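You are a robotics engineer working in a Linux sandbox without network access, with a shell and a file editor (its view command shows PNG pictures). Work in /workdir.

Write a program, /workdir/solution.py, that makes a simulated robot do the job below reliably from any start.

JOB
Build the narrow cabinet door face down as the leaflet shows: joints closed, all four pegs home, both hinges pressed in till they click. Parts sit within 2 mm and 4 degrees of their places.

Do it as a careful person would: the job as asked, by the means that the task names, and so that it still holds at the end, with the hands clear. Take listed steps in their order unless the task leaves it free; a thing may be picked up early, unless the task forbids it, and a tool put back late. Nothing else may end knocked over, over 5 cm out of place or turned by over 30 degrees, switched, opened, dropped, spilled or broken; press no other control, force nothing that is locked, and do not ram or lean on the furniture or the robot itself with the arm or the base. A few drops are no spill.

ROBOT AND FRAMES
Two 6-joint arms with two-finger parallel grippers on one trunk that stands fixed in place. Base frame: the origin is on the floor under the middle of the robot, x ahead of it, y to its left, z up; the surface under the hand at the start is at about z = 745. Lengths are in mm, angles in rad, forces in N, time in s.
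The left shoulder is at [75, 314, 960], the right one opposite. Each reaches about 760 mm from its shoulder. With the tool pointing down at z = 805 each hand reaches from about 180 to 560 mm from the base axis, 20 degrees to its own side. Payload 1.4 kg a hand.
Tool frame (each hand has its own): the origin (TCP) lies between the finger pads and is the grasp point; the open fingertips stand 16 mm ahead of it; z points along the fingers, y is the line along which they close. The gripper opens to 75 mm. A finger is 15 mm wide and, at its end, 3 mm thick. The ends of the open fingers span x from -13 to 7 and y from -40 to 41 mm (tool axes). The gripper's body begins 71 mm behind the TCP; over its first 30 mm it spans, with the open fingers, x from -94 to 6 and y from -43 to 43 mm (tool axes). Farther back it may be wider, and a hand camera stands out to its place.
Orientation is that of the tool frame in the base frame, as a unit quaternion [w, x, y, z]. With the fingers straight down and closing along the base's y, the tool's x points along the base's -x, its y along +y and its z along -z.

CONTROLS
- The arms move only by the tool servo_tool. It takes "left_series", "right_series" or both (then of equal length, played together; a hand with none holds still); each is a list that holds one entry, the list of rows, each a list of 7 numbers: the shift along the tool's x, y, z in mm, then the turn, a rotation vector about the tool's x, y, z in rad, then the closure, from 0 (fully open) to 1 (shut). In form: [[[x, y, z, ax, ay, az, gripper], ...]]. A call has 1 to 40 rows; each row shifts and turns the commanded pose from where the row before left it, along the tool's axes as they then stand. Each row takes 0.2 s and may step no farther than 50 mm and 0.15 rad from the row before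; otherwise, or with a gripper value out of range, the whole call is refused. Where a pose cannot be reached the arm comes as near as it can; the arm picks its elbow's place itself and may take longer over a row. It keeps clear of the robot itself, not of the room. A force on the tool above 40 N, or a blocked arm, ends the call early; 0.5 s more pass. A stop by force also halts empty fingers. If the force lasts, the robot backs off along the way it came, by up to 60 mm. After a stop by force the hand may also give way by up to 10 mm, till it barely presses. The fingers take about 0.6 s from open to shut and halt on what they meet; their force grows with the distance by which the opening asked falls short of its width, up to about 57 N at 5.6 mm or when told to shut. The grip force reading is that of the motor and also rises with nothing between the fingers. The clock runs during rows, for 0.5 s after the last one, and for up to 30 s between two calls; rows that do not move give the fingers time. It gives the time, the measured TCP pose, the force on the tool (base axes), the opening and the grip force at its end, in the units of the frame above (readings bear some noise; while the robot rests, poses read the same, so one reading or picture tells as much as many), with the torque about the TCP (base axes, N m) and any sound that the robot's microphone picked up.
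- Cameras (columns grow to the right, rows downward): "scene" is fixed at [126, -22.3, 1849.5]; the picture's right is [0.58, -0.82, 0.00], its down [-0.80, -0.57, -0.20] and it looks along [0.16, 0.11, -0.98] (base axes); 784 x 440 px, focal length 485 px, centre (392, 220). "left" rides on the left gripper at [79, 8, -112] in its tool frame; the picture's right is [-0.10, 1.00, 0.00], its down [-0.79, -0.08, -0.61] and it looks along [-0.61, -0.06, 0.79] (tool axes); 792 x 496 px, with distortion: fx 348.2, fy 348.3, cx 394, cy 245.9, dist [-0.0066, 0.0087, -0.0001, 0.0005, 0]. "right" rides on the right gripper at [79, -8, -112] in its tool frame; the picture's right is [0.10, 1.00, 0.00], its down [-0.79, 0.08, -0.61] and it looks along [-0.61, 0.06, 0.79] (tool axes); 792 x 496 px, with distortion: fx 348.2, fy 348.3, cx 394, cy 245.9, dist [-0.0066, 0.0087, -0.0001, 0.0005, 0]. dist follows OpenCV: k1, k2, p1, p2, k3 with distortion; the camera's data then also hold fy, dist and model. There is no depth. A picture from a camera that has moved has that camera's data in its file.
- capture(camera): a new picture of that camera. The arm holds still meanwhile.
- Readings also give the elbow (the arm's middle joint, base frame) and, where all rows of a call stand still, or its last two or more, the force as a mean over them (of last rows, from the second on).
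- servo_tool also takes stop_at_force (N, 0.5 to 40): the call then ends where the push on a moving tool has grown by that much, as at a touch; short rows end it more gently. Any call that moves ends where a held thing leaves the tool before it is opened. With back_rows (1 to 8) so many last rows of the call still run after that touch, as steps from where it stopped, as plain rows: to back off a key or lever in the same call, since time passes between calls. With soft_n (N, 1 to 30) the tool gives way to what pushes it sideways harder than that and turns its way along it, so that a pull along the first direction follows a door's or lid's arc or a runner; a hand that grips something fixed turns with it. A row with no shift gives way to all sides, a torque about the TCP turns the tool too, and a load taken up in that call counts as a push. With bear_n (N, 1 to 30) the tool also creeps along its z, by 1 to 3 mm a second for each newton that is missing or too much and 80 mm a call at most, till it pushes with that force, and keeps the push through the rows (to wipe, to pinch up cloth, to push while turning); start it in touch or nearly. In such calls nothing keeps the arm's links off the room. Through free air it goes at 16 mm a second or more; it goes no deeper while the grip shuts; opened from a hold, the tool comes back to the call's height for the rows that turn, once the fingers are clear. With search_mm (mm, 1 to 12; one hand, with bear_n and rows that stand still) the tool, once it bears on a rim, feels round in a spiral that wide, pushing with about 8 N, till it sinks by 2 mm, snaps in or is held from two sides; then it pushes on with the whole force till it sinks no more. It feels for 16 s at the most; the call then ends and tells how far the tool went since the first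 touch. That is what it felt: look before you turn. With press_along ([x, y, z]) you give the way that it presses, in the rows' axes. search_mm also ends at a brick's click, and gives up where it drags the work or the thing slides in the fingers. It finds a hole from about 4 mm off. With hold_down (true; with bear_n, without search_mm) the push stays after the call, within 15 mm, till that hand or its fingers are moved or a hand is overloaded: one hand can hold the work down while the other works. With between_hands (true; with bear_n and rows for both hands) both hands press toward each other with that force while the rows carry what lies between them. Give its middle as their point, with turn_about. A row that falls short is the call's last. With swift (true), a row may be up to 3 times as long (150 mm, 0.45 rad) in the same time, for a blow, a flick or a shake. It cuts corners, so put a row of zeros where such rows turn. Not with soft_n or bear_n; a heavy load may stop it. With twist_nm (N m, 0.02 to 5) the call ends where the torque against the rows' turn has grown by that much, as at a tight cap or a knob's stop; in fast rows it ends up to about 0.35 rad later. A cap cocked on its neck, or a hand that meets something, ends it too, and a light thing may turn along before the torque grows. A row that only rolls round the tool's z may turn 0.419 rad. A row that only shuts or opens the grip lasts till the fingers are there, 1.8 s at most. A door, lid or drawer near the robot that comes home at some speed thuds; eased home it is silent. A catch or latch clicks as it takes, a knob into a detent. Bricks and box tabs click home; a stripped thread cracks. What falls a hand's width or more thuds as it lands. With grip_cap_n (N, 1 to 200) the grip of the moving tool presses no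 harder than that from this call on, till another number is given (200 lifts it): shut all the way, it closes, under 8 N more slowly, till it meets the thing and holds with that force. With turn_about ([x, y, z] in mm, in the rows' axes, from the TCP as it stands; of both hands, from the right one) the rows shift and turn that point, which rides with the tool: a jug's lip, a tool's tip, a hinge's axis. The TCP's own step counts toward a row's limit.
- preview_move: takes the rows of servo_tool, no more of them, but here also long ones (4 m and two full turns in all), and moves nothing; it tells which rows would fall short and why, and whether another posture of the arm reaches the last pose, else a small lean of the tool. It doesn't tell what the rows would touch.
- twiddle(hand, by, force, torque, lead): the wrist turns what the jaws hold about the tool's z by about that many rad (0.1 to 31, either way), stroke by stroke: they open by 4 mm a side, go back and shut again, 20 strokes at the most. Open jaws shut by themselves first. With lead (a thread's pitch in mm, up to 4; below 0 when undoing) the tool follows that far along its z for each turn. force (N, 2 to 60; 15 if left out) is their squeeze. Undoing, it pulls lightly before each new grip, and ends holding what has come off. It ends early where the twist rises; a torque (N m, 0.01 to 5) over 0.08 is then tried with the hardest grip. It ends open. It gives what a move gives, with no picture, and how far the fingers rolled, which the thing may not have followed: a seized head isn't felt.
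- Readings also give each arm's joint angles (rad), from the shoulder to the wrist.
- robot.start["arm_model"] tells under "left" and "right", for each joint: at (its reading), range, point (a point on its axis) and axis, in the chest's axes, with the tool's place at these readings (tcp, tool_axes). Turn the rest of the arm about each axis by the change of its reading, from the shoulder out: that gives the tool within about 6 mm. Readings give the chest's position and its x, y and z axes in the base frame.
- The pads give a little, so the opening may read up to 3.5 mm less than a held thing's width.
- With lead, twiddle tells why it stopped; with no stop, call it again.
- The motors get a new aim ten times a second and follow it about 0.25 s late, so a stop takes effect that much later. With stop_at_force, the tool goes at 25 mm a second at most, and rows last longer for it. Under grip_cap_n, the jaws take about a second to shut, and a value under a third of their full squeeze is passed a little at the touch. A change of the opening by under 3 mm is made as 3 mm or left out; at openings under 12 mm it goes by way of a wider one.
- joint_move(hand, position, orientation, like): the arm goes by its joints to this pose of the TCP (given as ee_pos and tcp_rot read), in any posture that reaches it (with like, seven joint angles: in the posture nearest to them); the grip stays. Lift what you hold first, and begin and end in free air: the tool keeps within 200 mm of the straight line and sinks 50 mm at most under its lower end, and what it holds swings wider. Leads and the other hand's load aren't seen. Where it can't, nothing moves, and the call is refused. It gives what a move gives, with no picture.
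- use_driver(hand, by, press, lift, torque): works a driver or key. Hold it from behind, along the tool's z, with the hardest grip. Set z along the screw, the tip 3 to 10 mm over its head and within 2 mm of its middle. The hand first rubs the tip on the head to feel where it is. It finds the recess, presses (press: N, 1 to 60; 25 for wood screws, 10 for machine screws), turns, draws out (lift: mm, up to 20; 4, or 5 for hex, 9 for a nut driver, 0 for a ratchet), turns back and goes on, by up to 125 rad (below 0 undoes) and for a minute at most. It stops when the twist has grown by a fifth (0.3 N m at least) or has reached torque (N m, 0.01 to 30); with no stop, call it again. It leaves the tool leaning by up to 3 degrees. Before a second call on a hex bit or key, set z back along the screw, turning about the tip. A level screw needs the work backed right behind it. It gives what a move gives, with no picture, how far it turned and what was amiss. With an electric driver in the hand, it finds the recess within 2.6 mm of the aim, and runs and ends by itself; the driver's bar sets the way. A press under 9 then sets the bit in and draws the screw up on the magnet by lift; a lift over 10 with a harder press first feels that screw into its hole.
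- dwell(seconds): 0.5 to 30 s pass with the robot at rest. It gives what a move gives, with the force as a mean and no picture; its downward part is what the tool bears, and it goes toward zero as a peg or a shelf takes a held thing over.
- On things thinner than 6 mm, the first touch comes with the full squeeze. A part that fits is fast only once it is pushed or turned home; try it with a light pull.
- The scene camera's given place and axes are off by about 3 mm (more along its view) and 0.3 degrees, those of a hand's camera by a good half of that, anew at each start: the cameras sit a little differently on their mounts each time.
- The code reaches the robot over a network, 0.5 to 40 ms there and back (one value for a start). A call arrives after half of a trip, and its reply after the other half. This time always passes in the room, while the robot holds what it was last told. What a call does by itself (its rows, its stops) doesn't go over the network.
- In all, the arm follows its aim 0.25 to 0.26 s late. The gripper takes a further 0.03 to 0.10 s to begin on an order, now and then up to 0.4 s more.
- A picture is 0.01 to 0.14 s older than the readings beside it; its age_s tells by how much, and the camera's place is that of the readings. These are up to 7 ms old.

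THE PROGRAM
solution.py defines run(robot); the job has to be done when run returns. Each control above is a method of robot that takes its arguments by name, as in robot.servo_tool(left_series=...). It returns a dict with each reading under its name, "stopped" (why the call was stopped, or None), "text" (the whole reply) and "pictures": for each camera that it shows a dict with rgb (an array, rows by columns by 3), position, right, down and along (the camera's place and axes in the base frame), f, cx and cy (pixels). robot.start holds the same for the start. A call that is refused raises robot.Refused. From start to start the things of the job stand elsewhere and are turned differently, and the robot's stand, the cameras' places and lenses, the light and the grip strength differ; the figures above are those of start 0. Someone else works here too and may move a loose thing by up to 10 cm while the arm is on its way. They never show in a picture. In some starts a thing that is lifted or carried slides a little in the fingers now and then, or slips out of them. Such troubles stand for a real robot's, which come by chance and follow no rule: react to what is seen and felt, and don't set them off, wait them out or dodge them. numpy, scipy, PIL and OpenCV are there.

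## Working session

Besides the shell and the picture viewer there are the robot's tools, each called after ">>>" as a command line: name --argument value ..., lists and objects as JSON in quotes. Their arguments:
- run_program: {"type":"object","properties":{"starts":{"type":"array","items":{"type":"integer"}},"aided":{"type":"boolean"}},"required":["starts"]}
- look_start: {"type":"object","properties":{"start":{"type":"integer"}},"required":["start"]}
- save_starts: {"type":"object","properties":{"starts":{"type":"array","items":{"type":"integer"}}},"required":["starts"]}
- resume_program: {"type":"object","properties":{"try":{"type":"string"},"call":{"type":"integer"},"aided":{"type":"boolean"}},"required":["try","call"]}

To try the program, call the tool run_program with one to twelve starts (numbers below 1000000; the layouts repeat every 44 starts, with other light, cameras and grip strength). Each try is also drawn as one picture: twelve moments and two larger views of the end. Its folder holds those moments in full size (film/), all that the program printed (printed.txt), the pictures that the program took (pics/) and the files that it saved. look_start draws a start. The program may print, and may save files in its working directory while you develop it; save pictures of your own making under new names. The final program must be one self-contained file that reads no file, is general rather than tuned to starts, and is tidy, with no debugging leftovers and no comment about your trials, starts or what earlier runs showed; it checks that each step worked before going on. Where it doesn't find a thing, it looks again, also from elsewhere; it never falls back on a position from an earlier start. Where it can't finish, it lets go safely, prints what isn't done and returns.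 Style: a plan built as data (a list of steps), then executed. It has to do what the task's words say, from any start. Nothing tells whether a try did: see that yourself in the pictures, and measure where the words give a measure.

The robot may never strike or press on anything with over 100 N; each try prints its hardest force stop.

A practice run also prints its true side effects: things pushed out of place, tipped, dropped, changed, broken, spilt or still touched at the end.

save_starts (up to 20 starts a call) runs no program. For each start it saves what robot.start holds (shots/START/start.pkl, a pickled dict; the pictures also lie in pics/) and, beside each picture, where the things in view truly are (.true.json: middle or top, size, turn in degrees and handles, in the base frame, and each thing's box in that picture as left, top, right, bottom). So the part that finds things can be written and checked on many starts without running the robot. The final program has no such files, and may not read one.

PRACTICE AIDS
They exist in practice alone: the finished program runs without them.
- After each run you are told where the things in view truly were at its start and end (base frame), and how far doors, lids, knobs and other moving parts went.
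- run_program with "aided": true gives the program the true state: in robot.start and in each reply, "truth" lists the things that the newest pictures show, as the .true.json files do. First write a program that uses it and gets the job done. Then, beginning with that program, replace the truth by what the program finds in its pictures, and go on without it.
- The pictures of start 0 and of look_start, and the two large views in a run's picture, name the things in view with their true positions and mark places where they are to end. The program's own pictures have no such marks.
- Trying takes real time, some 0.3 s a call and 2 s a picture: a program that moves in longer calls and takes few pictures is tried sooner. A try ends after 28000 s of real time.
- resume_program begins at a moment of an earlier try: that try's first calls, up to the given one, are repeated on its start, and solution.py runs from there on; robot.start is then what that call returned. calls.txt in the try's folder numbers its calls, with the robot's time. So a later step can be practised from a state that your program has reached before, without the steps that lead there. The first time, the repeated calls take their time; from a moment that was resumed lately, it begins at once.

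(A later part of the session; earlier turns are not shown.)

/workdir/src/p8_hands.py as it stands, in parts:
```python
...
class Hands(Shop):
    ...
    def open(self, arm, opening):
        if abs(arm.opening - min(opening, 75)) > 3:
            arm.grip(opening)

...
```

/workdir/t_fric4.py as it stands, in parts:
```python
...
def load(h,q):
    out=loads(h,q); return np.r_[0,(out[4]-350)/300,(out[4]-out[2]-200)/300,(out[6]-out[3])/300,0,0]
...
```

View /workdir/v/a.png

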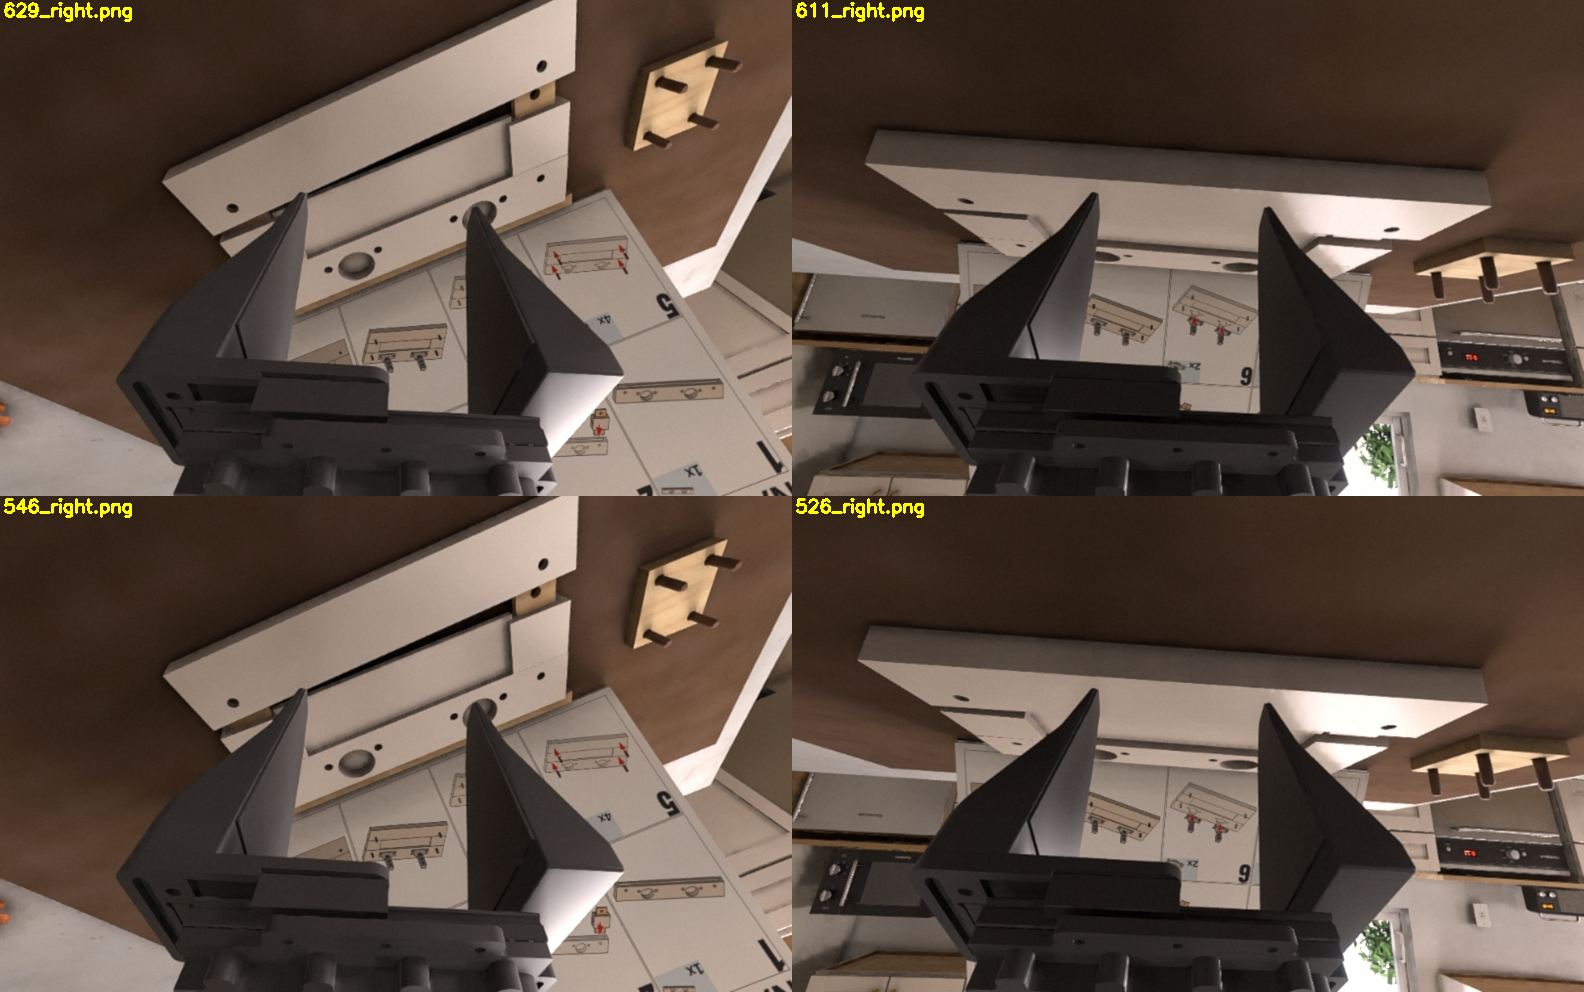

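```bash
cd /workdir; awk '{print $1,$2,$4}' runs/043_start201/calls.txt | sed -n '560,700p' | tr '\n' ';' | cut -c1-3000; ls runs/043_start201/pics/*.png | sed 's/.*\///' | tr '\n' ' ' | cut -c1900-; head -3 runs/043_start201/calls.txt; cat runs/043_start201/pics/005_right.json
```

```text
560 985.0 capture;561 992.9 servo_tool;562 992.9 capture;563 1005.2 servo_tool;564 1005.2 capture;565 1011.9 servo_tool;566 1012.6 joint_move;567 1015.8 servo_tool;568 1015.8 capture;569 1024.1 servo_tool;570 1024.1 capture;571 1032.7 servo_tool;572 1033.4 joint_move;573 1039.8 servo_tool;574 1039.8 capture;575 1052.7 servo_tool;576 1053.5 joint_move;577 1059.4 servo_tool;578 1059.4 capture;579 1071.8 servo_tool;580 1072.5 joint_move;581 1076.3 servo_tool;582 1076.3 capture;583 1084.3 servo_tool;584 1084.3 capture;585 1094.2 servo_tool;586 1094.3 capture;587 1105.3 servo_tool;588 1105.3 capture;589 1112.3 servo_tool;590 1112.3 capture;591 1125.9 servo_tool;592 1126.0 capture;593 1139.4 servo_tool;594 1139.4 capture;595 1147.8 servo_tool;596 1147.8 capture;597 1155.6 servo_tool;598 1155.7 capture;599 1166.0 servo_tool;600 1166.0 capture;601 1175.4 servo_tool;602 1175.4 capture;603 1184.0 servo_tool;604 1184.0 capture;605 1189.0 servo_tool;606 1189.0 capture;607 1197.8 servo_tool;608 1197.8 capture;609 1204.5 servo_tool;610 1204.5 capture;611 1213.7 servo_tool;612 1213.7 capture;613 1221.9 servo_tool;614 1221.9 capture;615 1227.8 servo_tool;616 1227.8 capture;617 1235.5 servo_tool;618 1235.6 capture;619 1244.2 servo_tool;620 1244.9 joint_move;621 1249.5 servo_tool;622 1249.5 capture;623 1256.8 servo_tool;624 1256.9 capture;625 1262.8 servo_tool;626 1262.8 capture;627 1269.3 servo_tool;628 1269.3 capture;629 1276.2 servo_tool;630 1277.3 servo_tool;631 1281.3 servo_tool;632 1282.0 joint_move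;633 1284.6 servo_tool;634 1284.6 capture;635 1295.7 servo_tool;636 1295.7 capture;637 1302.8 servo_tool;638 1302.8 capture;639 1308.8 servo_tool;640 1308.8 capture;641 1316.7 servo_tool;642 1316.7 capture;643 1325.0 servo_tool;644 1325.0 capture;645 1337.4 servo_tool;646 1337.4 capture;647 1343.8 servo_tool;648 1344.5 joint_move;649 1347.5 servo_tool;650 1347.5 capture;651 1356.0 servo_tool;652 1356.0 capture;653 1364.2 servo_tool;654 1364.9 joint_move;655 1371.3 servo_tool;656 1371.3 capture;657 1383.7 servo_tool;658 1384.4 joint_move;659 1390.4 servo_tool;660 1390.4 capture;661 1401.9 servo_tool;662 1402.6 joint_move;663 1406.2 servo_tool;664 1406.2 capture;665 1413.4 servo_tool;666 1413.5 capture;667 1424.1 servo_tool;668 1424.1 capture;669 1434.9 servo_tool;670 1434.9 capture;671 1440.6 servo_tool;672 1440.6 capture;673 1453.3 servo_tool;674 1453.3 capture;675 1465.7 servo_tool;676 1465.8 capture;677 1473.7 servo_tool;678 1473.7 capture;679 1481.5 servo_tool;680 1481.5 capture;681 1490.6 servo_tool;682 1490.6 capture;683 1500.6 servo_tool;684 1500.6 capture;685 1508.6 servo_tool;686 1508.6 capture;687 1513.0 servo_tool;688 1513.0 capture;689 1520.3 servo_tool;690 1520.3 capture;691 1526.9 servo_tool;692 1526.9 capture;693 1535.6 servo_tool;694 1535.6 capture;695 1543.6 servo_tool;696 1543.6 capture;697 1549.4 servo_tool;698 1549.4 capture;699 1557.3 servo_tool;700 1557.3 capture;
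ft.png 639_left.png 642_left.png 644_left.png 646_left.png 648_left.png 650_left.png 652_left.png 654_left.png 657_left.png 659_left.png 661_left.png 663_left.png 665_left.png 667_left.png 669_left.png 673_right.png 676_right.png 678_right.png 680_right.png 686_left.png 688_left.png 690_left.png 692_left.png 694_left.png 697_left.png 699_left.png 703_right.png 705_right.png 709_left.png 713_right.png 718_left.png 720_left.png 722_left.png 724_left.png 726_left.png 728_left.png 730_left.png 732_left.png 735_left.png 737_left.png 739_left.png 741_left.png 743_left.png 745_left.png 747_left.png 749_left.png 751_left.png 753_left.png 755_left.png 758_left.png 760_left.png 762_left.png 766_right.png 768_right.png 770_right.png 772_right.png 778_left.png 780_left.png 783_left.png 785_left.png 787_left.png 789_left.png 791_left.png 795_right.png 797_right.png 801_left.png 805_right.png 810_left.png 812_left.png 814_left.png 816_left.png 818_left.png 820_left.png 822_left.png 824_left.png 826_left.png 828_left.png 831_left.png 833_left.png 835_left.png 837_left.png 839_left.png 841_left.png 845_right.png 847_right.png 849_right.png 851_right.png 
1 3.5 s servo_tool
2 4.2 s joint_move
3 6.5 s servo_tool
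{"position": [251.4, -55.3, 1008.4], "right": [-0.0884, 0.9951, -0.0452], "down": [0.4553, 0.0807, 0.8867], "along": [0.8859, 0.0577, -0.4602], "f": 348.2, "cx": 394.0, "cy": 245.9, "fy": 348.3, "dist": [-0.0066, 0.0087, -0.0001, 0.0005, 0], "model": "radial", "age_s": 0.045}
```

View /workdir/runs/043_start201/film.png

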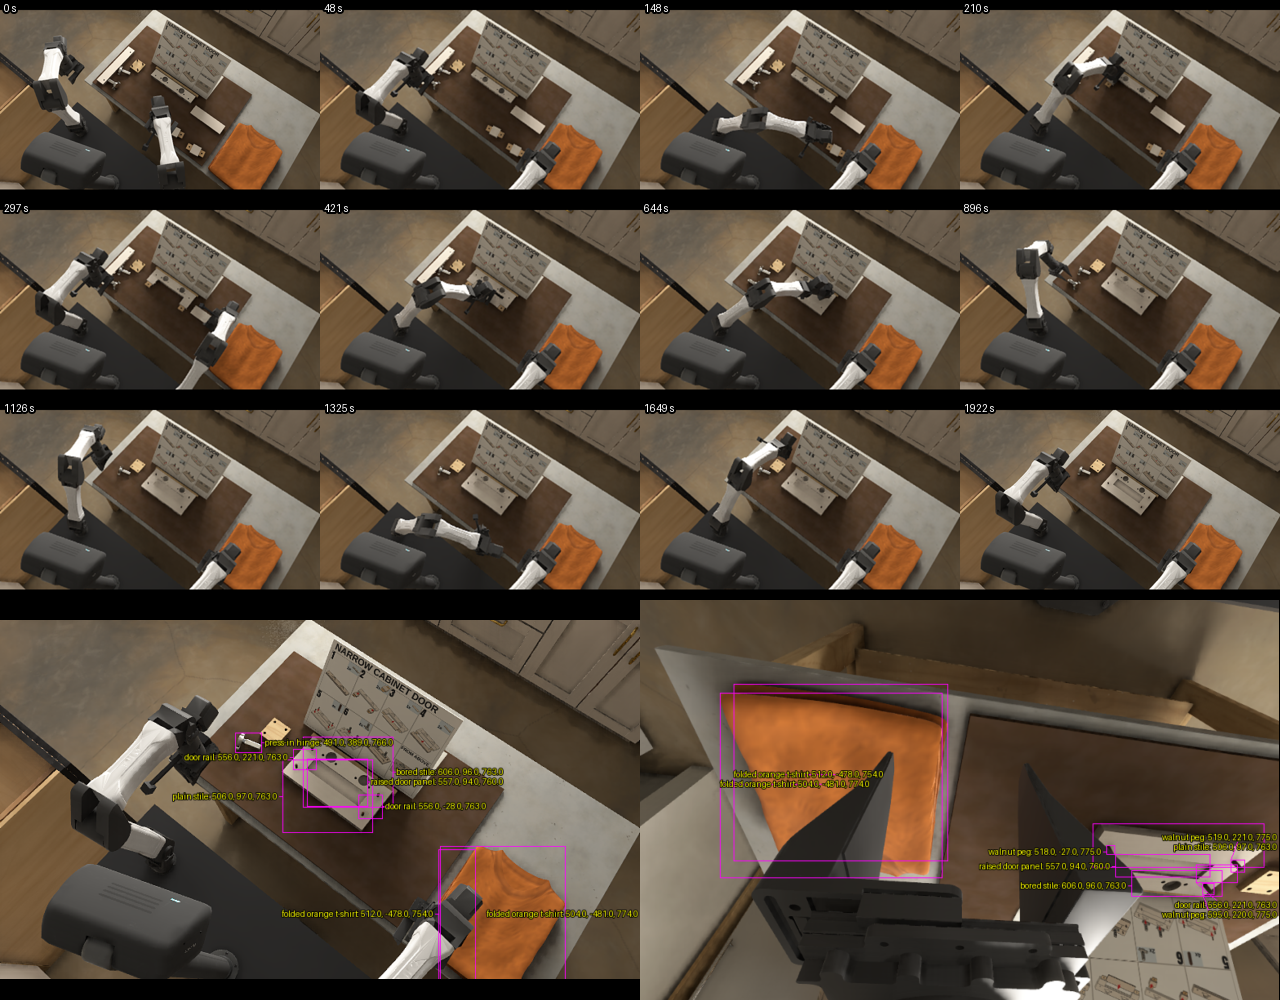

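```bash
cd /workdir; awk '{print $1,$2,$4}' runs/043_start201/calls.txt | sed -n '505,560p' | tr '\n' ';'; python3 - <<'EOF'
import cv2,numpy as np,glob,json
fs=sorted(glob.glob('runs/043_start201/pics/*.png'))
caps=[l.split() for l in open('runs/043_start201/calls.txt') if 'capture' in l]
fs=fs[3:]
print(len(fs),len(caps))
sel=[(f,c) for f,c in zip(fs,caps) if 850<float(c[1])<990]
for f,c in sel: print(f[-13:],c[0],c[1],json.load(open(f[:-3]+'json'))['position'],json.load(open(f[:-3]+'json'))['along'])
ims=[]
for f,c in sel[-12:]:
    im=cv2.resize(cv2.imread(f),None,fx=.62,fy=.62,interpolation=cv2.INTER_AREA); cv2.putText(im,c[0],(3,16),0,0.6,(0,255,255),2); ims.append(im)
cv2.imwrite('v/a.png',np.vstack([np.hstack(ims[k:k+3]) for k in range(0,12,3)]))
EOF
```

```text
505 826.8 servo_tool;506 828.2 servo_tool;507 830.1 servo_tool;508 831.8 servo_tool;509 833.1 servo_tool;510 833.1 capture;511 834.9 servo_tool;512 836.6 servo_tool;513 836.6 capture;514 839.7 servo_tool;515 839.7 capture;516 847.3 servo_tool;517 854.3 servo_tool;518 854.3 capture;519 856.0 servo_tool;520 856.0 capture;521 858.0 servo_tool;522 859.1 servo_tool;523 861.3 servo_tool;524 862.6 servo_tool;525 864.7 servo_tool;526 866.0 servo_tool;527 867.2 servo_tool;528 870.5 servo_tool;529 877.1 servo_tool;530 877.1 capture;531 896.5 servo_tool;532 896.5 capture;533 898.4 servo_tool;534 898.4 capture;535 900.5 servo_tool;536 902.1 servo_tool;537 902.1 capture;538 904.1 servo_tool;539 904.1 capture;540 911.3 servo_tool;541 912.4 servo_tool;542 914.0 servo_tool;543 915.5 servo_tool;544 916.2 joint_move;545 921.6 servo_tool;546 921.6 capture;547 929.1 servo_tool;548 929.1 capture;549 940.4 servo_tool;550 940.4 capture;551 949.5 servo_tool;552 949.5 capture;553 961.8 servo_tool;554 961.8 capture;555 970.4 servo_tool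;556 970.4 capture;557 976.6 servo_tool;558 976.6 capture;559 985.0 servo_tool;560 985.0 capture;228 228
/563_left.png 518 854.3 [535.2, 253.8, 874.9] [-0.2872, 0.901, -0.3252]
/565_left.png 520 856.0 [529.2, 253.4, 862.7] [-0.2516, 0.9081, -0.3347]
/575_left.png 530 877.1 [396.1, 371.9, 1031.3] [0.5995, 0.0315, -0.7997]
/578_left.png 532 896.5 [378.1, 417.2, 968.9] [0.0661, 0.0155, -0.9977]
/580_left.png 534 898.4 [380.3, 415.4, 951.8] [0.074, 0.0109, -0.9972]
/583_left.png 537 902.1 [381.2, 414.6, 914.1] [0.0763, 0.014, -0.997]
/585_left.png 539 904.1 [382.3, 414.5, 938.9] [0.0787, 0.0157, -0.9968]
/592_left.png 546 921.6 [302.3, 157.7, 1063.4] [0.5718, -0.1232, -0.8111]
/594_left.png 548 929.1 [335.5, 293.5, 1023.9] [0.2462, -0.7545, -0.6083]
/596_left.png 550 940.4 [306.9, 13.8, 1024.7] [0.484, 0.6168, -0.6207]
/599_left.png 552 949.5 [303.6, 371.5, 1036.8] [0.5781, 0.0689, -0.8131]
/601_left.png 554 961.8 [490.1, 446.6, 1046.3] [0.2638, -0.2968, -0.9177]
/603_left.png 556 970.4 [558.8, 415.5, 1019.7] [0.4231, -0.2624, -0.8673]
/605_left.png 558 976.6 [299.8, 193.8, 1042.7] [0.5793, -0.0512, -0.8135]
/607_left.png 560 985.0 [471.5, 250.8, 1045.6] [0.242, -0.3036, -0.9215]
```

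View /workdir/v/a.png

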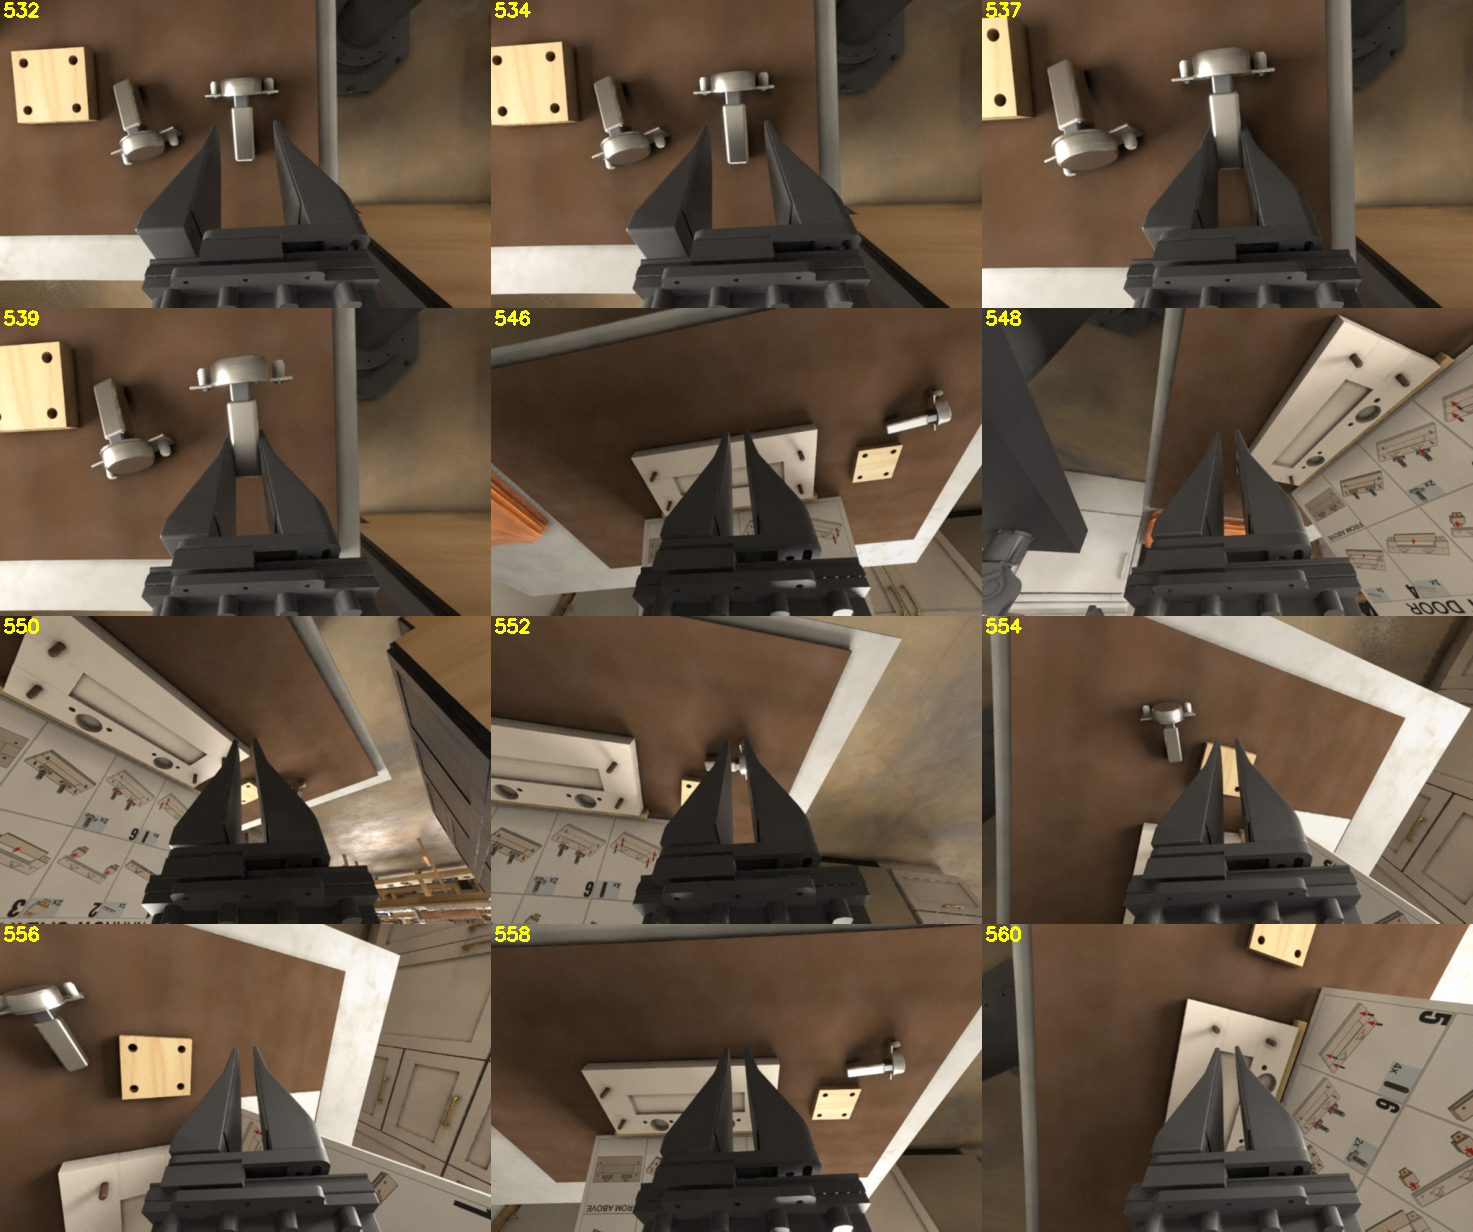

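```bash
cd /workdir; cat t_plan.py; cat src/p5_arm.py
```

```text
"""plans every layout with the true places, teleporting"""
import sys,time
from off import *
from truth import things
from dev import start_of
class R:
    def __init__(s,st): s.start=st
def setup(s):
    J=Job(R(start_of(s))); T=things(s); S=variances(1,1,1,.01,.01,.01)
    bench=[np.array(t['centre'])+(d,0,0) for t in T for k,d in (('layout',13),('bored',0),('leaflet',-150)) if k in t['name']][0]; B=at(bench[0],bench[1],754)
    J.chart.put(J.bench,B,S); J.bench.known=True; J.chart.put(J.bored,B@at(5),S); J.bored.known=True
    for key,ths in (('plain',[J.plain]),('panel',[J.panel]),('rail',J.rails),('hinge',J.hinges)):
        for th,t in zip(ths,[t for t in T if key in t['name']]): J.chart.put(th,truth_pose(t),S); th.known=True
    for p,(x,y) in zip(J.pegs,PEG_STORE): J.chart.put(p,B@at(x,y),S); p.known=True
    return J
def go(J,th,goals,final=None):
    if not th.known: return '?'
    out=''
    for k in range(5):
        c,a,g,tg,fin=J.choose(th,goals,3)
        if a is None: out+='FAIL(%s t%d y%d)'%(J.in_door(th.T)[:2,3].round(),tilt_of(th.T)/DEG,yaw_of(th.T)/DEG); tg=goals[0]; break
        out+=a.hand[0]
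        if fin: out+='%d'%(np.arccos(-(tg[-1].T@g.T)[2,2])/DEG); break
        th.T=tg[1].T
    th.T=(final or tg[-1]).T; th.joined=True; return out
def near(J,c,seat): return min([t for t in c if not t.joined],key=lambda t:np.linalg.norm(J.off(t,seat)[:2]) if t.known else 1e9)
for s in map(int,sys.argv[1:] if __name__=="__main__" else []):
    J=setup(s); t=time.process_time(); out=[]
    for side in (1,-1):
        seat=J.rail_seat(side); out.append(go(J,near(J,J.rails,seat),[[seat.moved(-32,-2*side),seat]]))
    out.append(go(J,J.panel,[[Place(J.bored,at(x,0,0,yaw)) for x in (-110,-72)] for yaw in (0,np.pi)],Place(J.bored,at(-50))))
    out.append(go(J,J.plain,[[Place(J.bored,at(x,0,0,np.pi)) for x in (-132,-122)]],Place(J.bored,at(-100,0,0,np.pi)))); out.append('|')
    if not J.plain.known: J.chart.put(J.plain,J.bored.T@at(-100,0,0,np.pi),np.eye(6)); J.plain.known=True
    for step in PLAN[5:9]:
        seat=J.peg_seat(*step.args); goals=[[Place(seat.base,seat.offset@at(z=z,yaw=yaw*DEG)) for z in (20,0)] for yaw in range(0,360,15)]
        out.append(go(J,min([p for p in J.pegs if not p.joined],key=lambda p:J.choose(p,goals,3)[0]),goals))
    out.append('|')
    for side in (1,-1):
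        seat=J.hinge_seat(side); goals=[[seat.moved(z=15),seat]]
        out.append(go(J,min([p for p in J.hinges if not p.joined],key=lambda p:J.choose(p,goals,3)[0] if p.known else 1e9),goals))
    print(s,J.bench.T[:2,3],' '.join(out),'%.0fs'%(time.process_time()-t),flush=True)
from p4_chart import *
# ---------------------------------------------------------------- driving one arm

LEADS = np.array([(-0.9, 6.1), (-3.1, 21.6), (-2.5, 14.4), (0.3, 13.2), (0, 14.8), (-0.7, 13.5)]) / 1000
LEADS_PER_LOAD = np.array([(0, 0), (-7.9, 20.3), (-5.3, 6.6), (-3, 6), (0, 0), (0, 0)]) / 1000
LEAD_SPREAD = np.array([variances(0.003, 0.002)] * 6)
SCATTER = np.array([0.0015, 0.003, 0.0045, 0.002, 0.0013, 0.002])
PITCHING = np.array([0, 1, 1, 1, 0, 0], bool)
SUBSETS = [np.array(bits, bool) for bits in itertools.product((0, 1), repeat=6)]


class Arm:
    """Moves a soft arm by its joints' aims, which are set ahead of the goal by the friction and by the force wanted."""

    def __init__(self, robot, hand, chart):
        self.robot, self.hand, self.chart = robot, hand, chart
        self.reply = robot.start
        self.q = read_joints(self.reply, hand)
        self.aim, self.strain = self.q.copy(), np.zeros(6)
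        self.learnt, self.unsure = np.zeros((6, 2)), LEAD_SPREAD.copy()
        self.closure, self.load, self.hold, self.pinch, self.width = 0.0, None, np.eye(4), np.zeros(3), 0.0
        self.in_step, self.heard = True, ''

    def leads(self, q):
        """Each joint's bias and friction: it comes to rest behind its aim by the one, plus or minus the other."""
        bias, friction = (LEADS + LEADS_PER_LOAD * loads(self.hand, q)[:, None] + self.learnt).T
        return bias, np.maximum(friction, 0.003)

    @property
    def effort(self):
        """Which way each joint was last driven against its friction, and how far it is strained beyond that."""
        bias, friction = self.leads(self.q)
        lead = self.aim - self.q - bias
        way = np.clip((lead - self.strain) / friction, -1, 1)
        return np.array([way, lead - friction * way])

    @property
    def give(self):
        """How far the true joints lie from their readings by play and flex."""
        errors = self.chart.errors[self.hand]
        return (np.array([errors[PLAY], errors[FLEX]]) * self.effort).sum(0)

    @property
    def tool(self):
        return self.chart.tool(self.hand, self.q, self.effort)

    @property
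    def opening(self):
        return self.reply[self.hand + '_opening']

    @property
    def holds(self):
        """Whether the fingers stand as far apart as they did on the load."""
        return self.load is not None and self.opening > self.width - 2.5

    @property
    def clicked(self):
        return 'snap' in self.heard or 'click' in self.heard

    @property
    def force(self):
        """What the tool presses with."""
        return -np.array(self.reply.get(self.hand + '_mean force', self.reply[self.hand + '_ft_force']))

    def presses(self, times=1.0):
        """Whether the force is so many times more than friction and a load can account for."""
        return abs(self.force[2]) > 3.5 * times or np.linalg.norm(self.force[:2]) > 5.5 * times

    def joints(self, T, margin=0.06):
        """The joints for the true tool pose T, or None where that leaves too little room to press and correct."""
        q = self.chart.joints(self.hand, T)
        if q is None or q[2] < 0.5 or (q < JOINT_LOW + margin).any() or (q > JOINT_HIGH - margin).any():
            return None
        return q

    def take_in(self, reply):
        q = read_joints(reply, self.hand)
        self.chart.travelled(self.hand, np.linalg.norm(q - self.q))
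        self.reply, self.q = reply, q
        self.heard += str(reply.get('heard') or '')
        if self.load:
            self.load.T = self.tool @ self.hold

    def send(self, aims, rest=2, pace=35.0, **options):
        """Plays the aims as rows; returns whether all of them ran."""
        rows, here = [], forward(self.hand, self.aim)
        for aim in aims:
            start, aim = self.aim, np.clip(aim, JOINT_LOW + 0.005, JOINT_HIGH - 0.005)
            move = gap(here, forward(self.hand, aim))
            count = int(max(np.linalg.norm(move[:3]) / pace, np.linalg.norm(move[3:]) / 0.11, abs(aim - start).max() / 0.15)) + 1
            for k in range(1, count + 1):
                there = forward(self.hand, start + (aim - start) * k / count)
                step = inv(here) @ there
                rows.append([*map(float, step[:3, 3]), *map(float, rotvec(step)), self.closure])
                here = there
            self.aim = aim
        rows += [[0.0] * 6 + [self.closure]] * rest
        for first in range(0, len(rows), 40):
            self.take_in(self.robot.servo_tool(**{self.hand + '_series': [rows[first:first + 40]]}, **options))
            if self.reply['stopped'] or 'out of reach' in self.reply['text']:
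                self.lose_aim()
                return False
        return True

    def lose_aim(self):
        self.aim, self.in_step = self.q.copy(), False
        self.strain, self.learnt = np.zeros(6), np.zeros((6, 2))

    def resync(self, anyway=False):
        """Makes the commanded pose known again after a stop; the hand has to be in free air."""
        if self.in_step and not anyway:
            return
        T = forward(self.hand, self.q)
        x, y, z, w = Rotation.from_matrix(T[:3, :3]).as_quat()
        aim = self.q.copy()
        try:
            self.take_in(self.robot.joint_move(hand=self.hand, position=T[:3, 3].tolist(), orientation=[w, x, y, z],
                                               like=self.reply[self.hand + '_joint angles']))
        except self.robot.Refused:
            return
        self.aim, self.in_step = aim, True
        self.strain, self.learnt = np.zeros(6), np.zeros((6, 2))

    def grip(self, opening, rest=4):
        self.closure = float(np.clip(1 - opening / 75, 0, 1))
        self.send([], rest)

    def strain_for(self, force, point):
        """How far the aims have to lead for the tool to press with force at a point of the tool frame."""
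        return self.rates(point)[:3].T @ np.array(force, float) / 1000 / STIFFNESS

    def follow(self, path, force=(0, 0, 0), point=(0, 0, 0), free=True, rest=2, pace=35.0, calm=False):
        """Runs along a list of joint positions, pressing with force; in free air it learns the friction.

        With calm, the pitching joints that are not to move are left to their friction, so that no jitter shifts them.
        """
        play, spring = self.chart.errors[self.hand][PLAY], 1 - self.chart.errors[self.hand][FLEX]
        before, last, way = self.q.copy(), self.q + self.give, np.zeros(6)
        old, aims, (bias, friction) = self.strain, [], self.leads(self.q)
        aim = self.q + bias + np.clip(self.aim - spring * old - self.q - bias, -friction, friction) * ~(PITCHING & calm)
        self.strain = self.strain_for(force, point) + (self.strain_for(UP * self.load.weight, self.hold[:3, 3]) if self.load else 0)
        for k, q in enumerate(path):
            moves = abs(q - last) > 0.0012
            way, last = np.where(moves, np.sign(q - last), way), np.where(moves, q, last)
            bias, friction = self.leads(q)
            aim = np.where(moves, q + (friction - play) * way + bias, aim)
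            aims.append(aim + spring * (old + (self.strain - old) * min(1, (k + 1) / min(len(path), 4))))
        if not self.send(aims, rest, pace):
            reason = self.reply['stopped'] or 'the pose is out of reach'
            raise (Setback if 'left the tool' in reason else Blocked)('the %s arm was stopped: %s' % (self.hand, reason))
        trace(self, way, before, free)
        if free and self.presses(2.2):
            raise Setback('the %s hand has met something' % self.hand)
        if free and not self.presses():
            self.learn(way, self.q - before)

    def learn(self, way, moved):
        """A Kalman filter for each joint's bias and friction, fed with how far it has come to rest behind its aim."""
        kept = np.exp(-3 * np.linalg.norm(moved) - 0.08)
        self.learnt *= (kept if self.in_step else 1, kept)
        self.unsure = kept ** 2 * self.unsure + (1 - kept ** 2) * LEAD_SPREAD * (1 if self.in_step else 4, 1)
        bias, friction = self.leads(self.q)
        miss = np.clip(self.aim - self.strain - self.q - bias - friction * way, -0.015, 0.015)
        H = np.c_[np.ones(6), way] * ((way != 0) & ((abs(moved) > 0.002) | (miss * way > 0)))[:, None]
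        PH = np.einsum('jab,jb->ja', self.unsure, H)
        gain = PH / ((PH * H).sum(1) + 0.003 ** 2)[:, None]
        self.unsure -= gain[:, :, None] * PH[:, None]
        self.learnt += gain * miss[:, None]

    def line(self, T, start=None, step=8.0):
        """The joint positions along the straight way to the true tool pose T."""
        start = self.tool if start is None else start
        move = gap(start, T)
        count = int(max(np.linalg.norm(move[:3]) / step, np.linalg.norm(move[3:]) / (0.005 * step))) + 1
        path = [self.joints(nudge(start, move * k / count), 0.01) for k in range(1, count + 1)]
        if any(q is None for q in path):
            raise OutOfReach('the %s arm cannot reach that far' % self.hand)
        return path

    def straight(self, T, step=8.0, **how):
        self.follow(self.line(T, step=step), **how)

    def press(self, force, point):
        """Bears down with force from where the tool stands; a soft arm that does so may count as blocked."""
        with contextlib.suppress(Blocked):
            self.follow([self.q + self.give] * 4, -UP * force, point, free=False, rest=3)

    def ease(self, way, back=0.6):
        """Stops pressing along way."""
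        self.straight(at(*-back * way) @ self.tool, free=False, pace=12.0)
        self.unburden()

    def unburden(self):
        """Draws the aims back till the tool hardly presses, so that nothing jumps when it comes free."""
        for again in range(7):
            if not self.presses(1.3):
                return
            if again:
                self.learnt[:, 0] -= 0.8 * self.strain_for(self.force, (0, 0, 0))
                self.in_step = False
            self.strain = np.zeros(6)
            self.send([self.q + self.leads(self.q)[0]], pace=12.0)

    def miss(self, T, point=(0, 0, 0)):
        tool = self.tool
        return np.r_[apply(T, point) - apply(tool, point), rotvec(T[:3, :3] @ tool[:3, :3].T)]

    def rates(self, point):
        """How a point of the tool moves with each joint."""
        return jacobian(self.hand, self.q + self.chart.errors[self.hand][OFFSETS], point)

    def fall(self, point):
        """How a point of the tool moves for each mm that the shoulder alone lowers it."""
        return self.rates(point)[:3, 1] / -self.rates(point)[2, 1]

    def stoop(self, drop, point):
        """Lowers a point of the tool gently by the shoulder alone, so that it stays on a known arc."""
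        floor = apply(self.tool, point)[2] - min(drop, 10)
        for extra in (0, 2, 5):
            left = apply(self.tool, point)[2] - floor
            if left > 0.8 and not self.presses(1.3):
                self.follow([self.q + self.give + np.eye(6)[1] * (left + extra) / -self.rates(point)[2, 1]], free=False, pace=4.0, calm=True)

    def astray(self, T, tolerance, point, way=UP):
        """The miss in tolerances, and the weights that give it; the first two are taken across way."""
        weights = np.eye(6)
        weights[:2, 2] = -way[:2] / way[2]
        weights /= np.array(tolerance, float)[:, None]
        return weights @ self.miss(T, point), weights

    def settle(self, T, tolerance, point=(0, 0, 0), way=UP, tries=7, **how):
        """Corrects until a point of the tool is within tolerance of its place, by as few and as fine joints as will do."""
        for k in range(tries):
            miss, weights = self.astray(T, tolerance, point, way)
            if abs(miss).max() <= 1 + 0.2 * k:
                return
            if (abs(miss) > np.maximum(1, np.repeat((4, 0.04), 3) / tolerance)).any():
                self.straight(T, point=point, **how)
                continue
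            J = weights @ self.rates(point)
            scatter = SCATTER / np.where(PITCHING, max(np.sin(self.q[2] - 0.24), 0.2), 1)
            options = []
            for used in SUBSETS[1:]:
                A = J[:, used]
                step = np.zeros(6)
                step[used] = np.linalg.solve(A.T @ A + 100 * np.eye(used.sum()), A.T @ miss)
                step /= max(1, abs(step).max() / 0.04)
                options.append((np.sum((miss - J @ step) ** 2) + 0.3 * np.sum((A * scatter[used]) ** 2), step))
            step = min(options, key=lambda option: option[0])[1]
            self.follow([self.q + self.give + step], point=point, pace=6.0, calm=True, **how)
```

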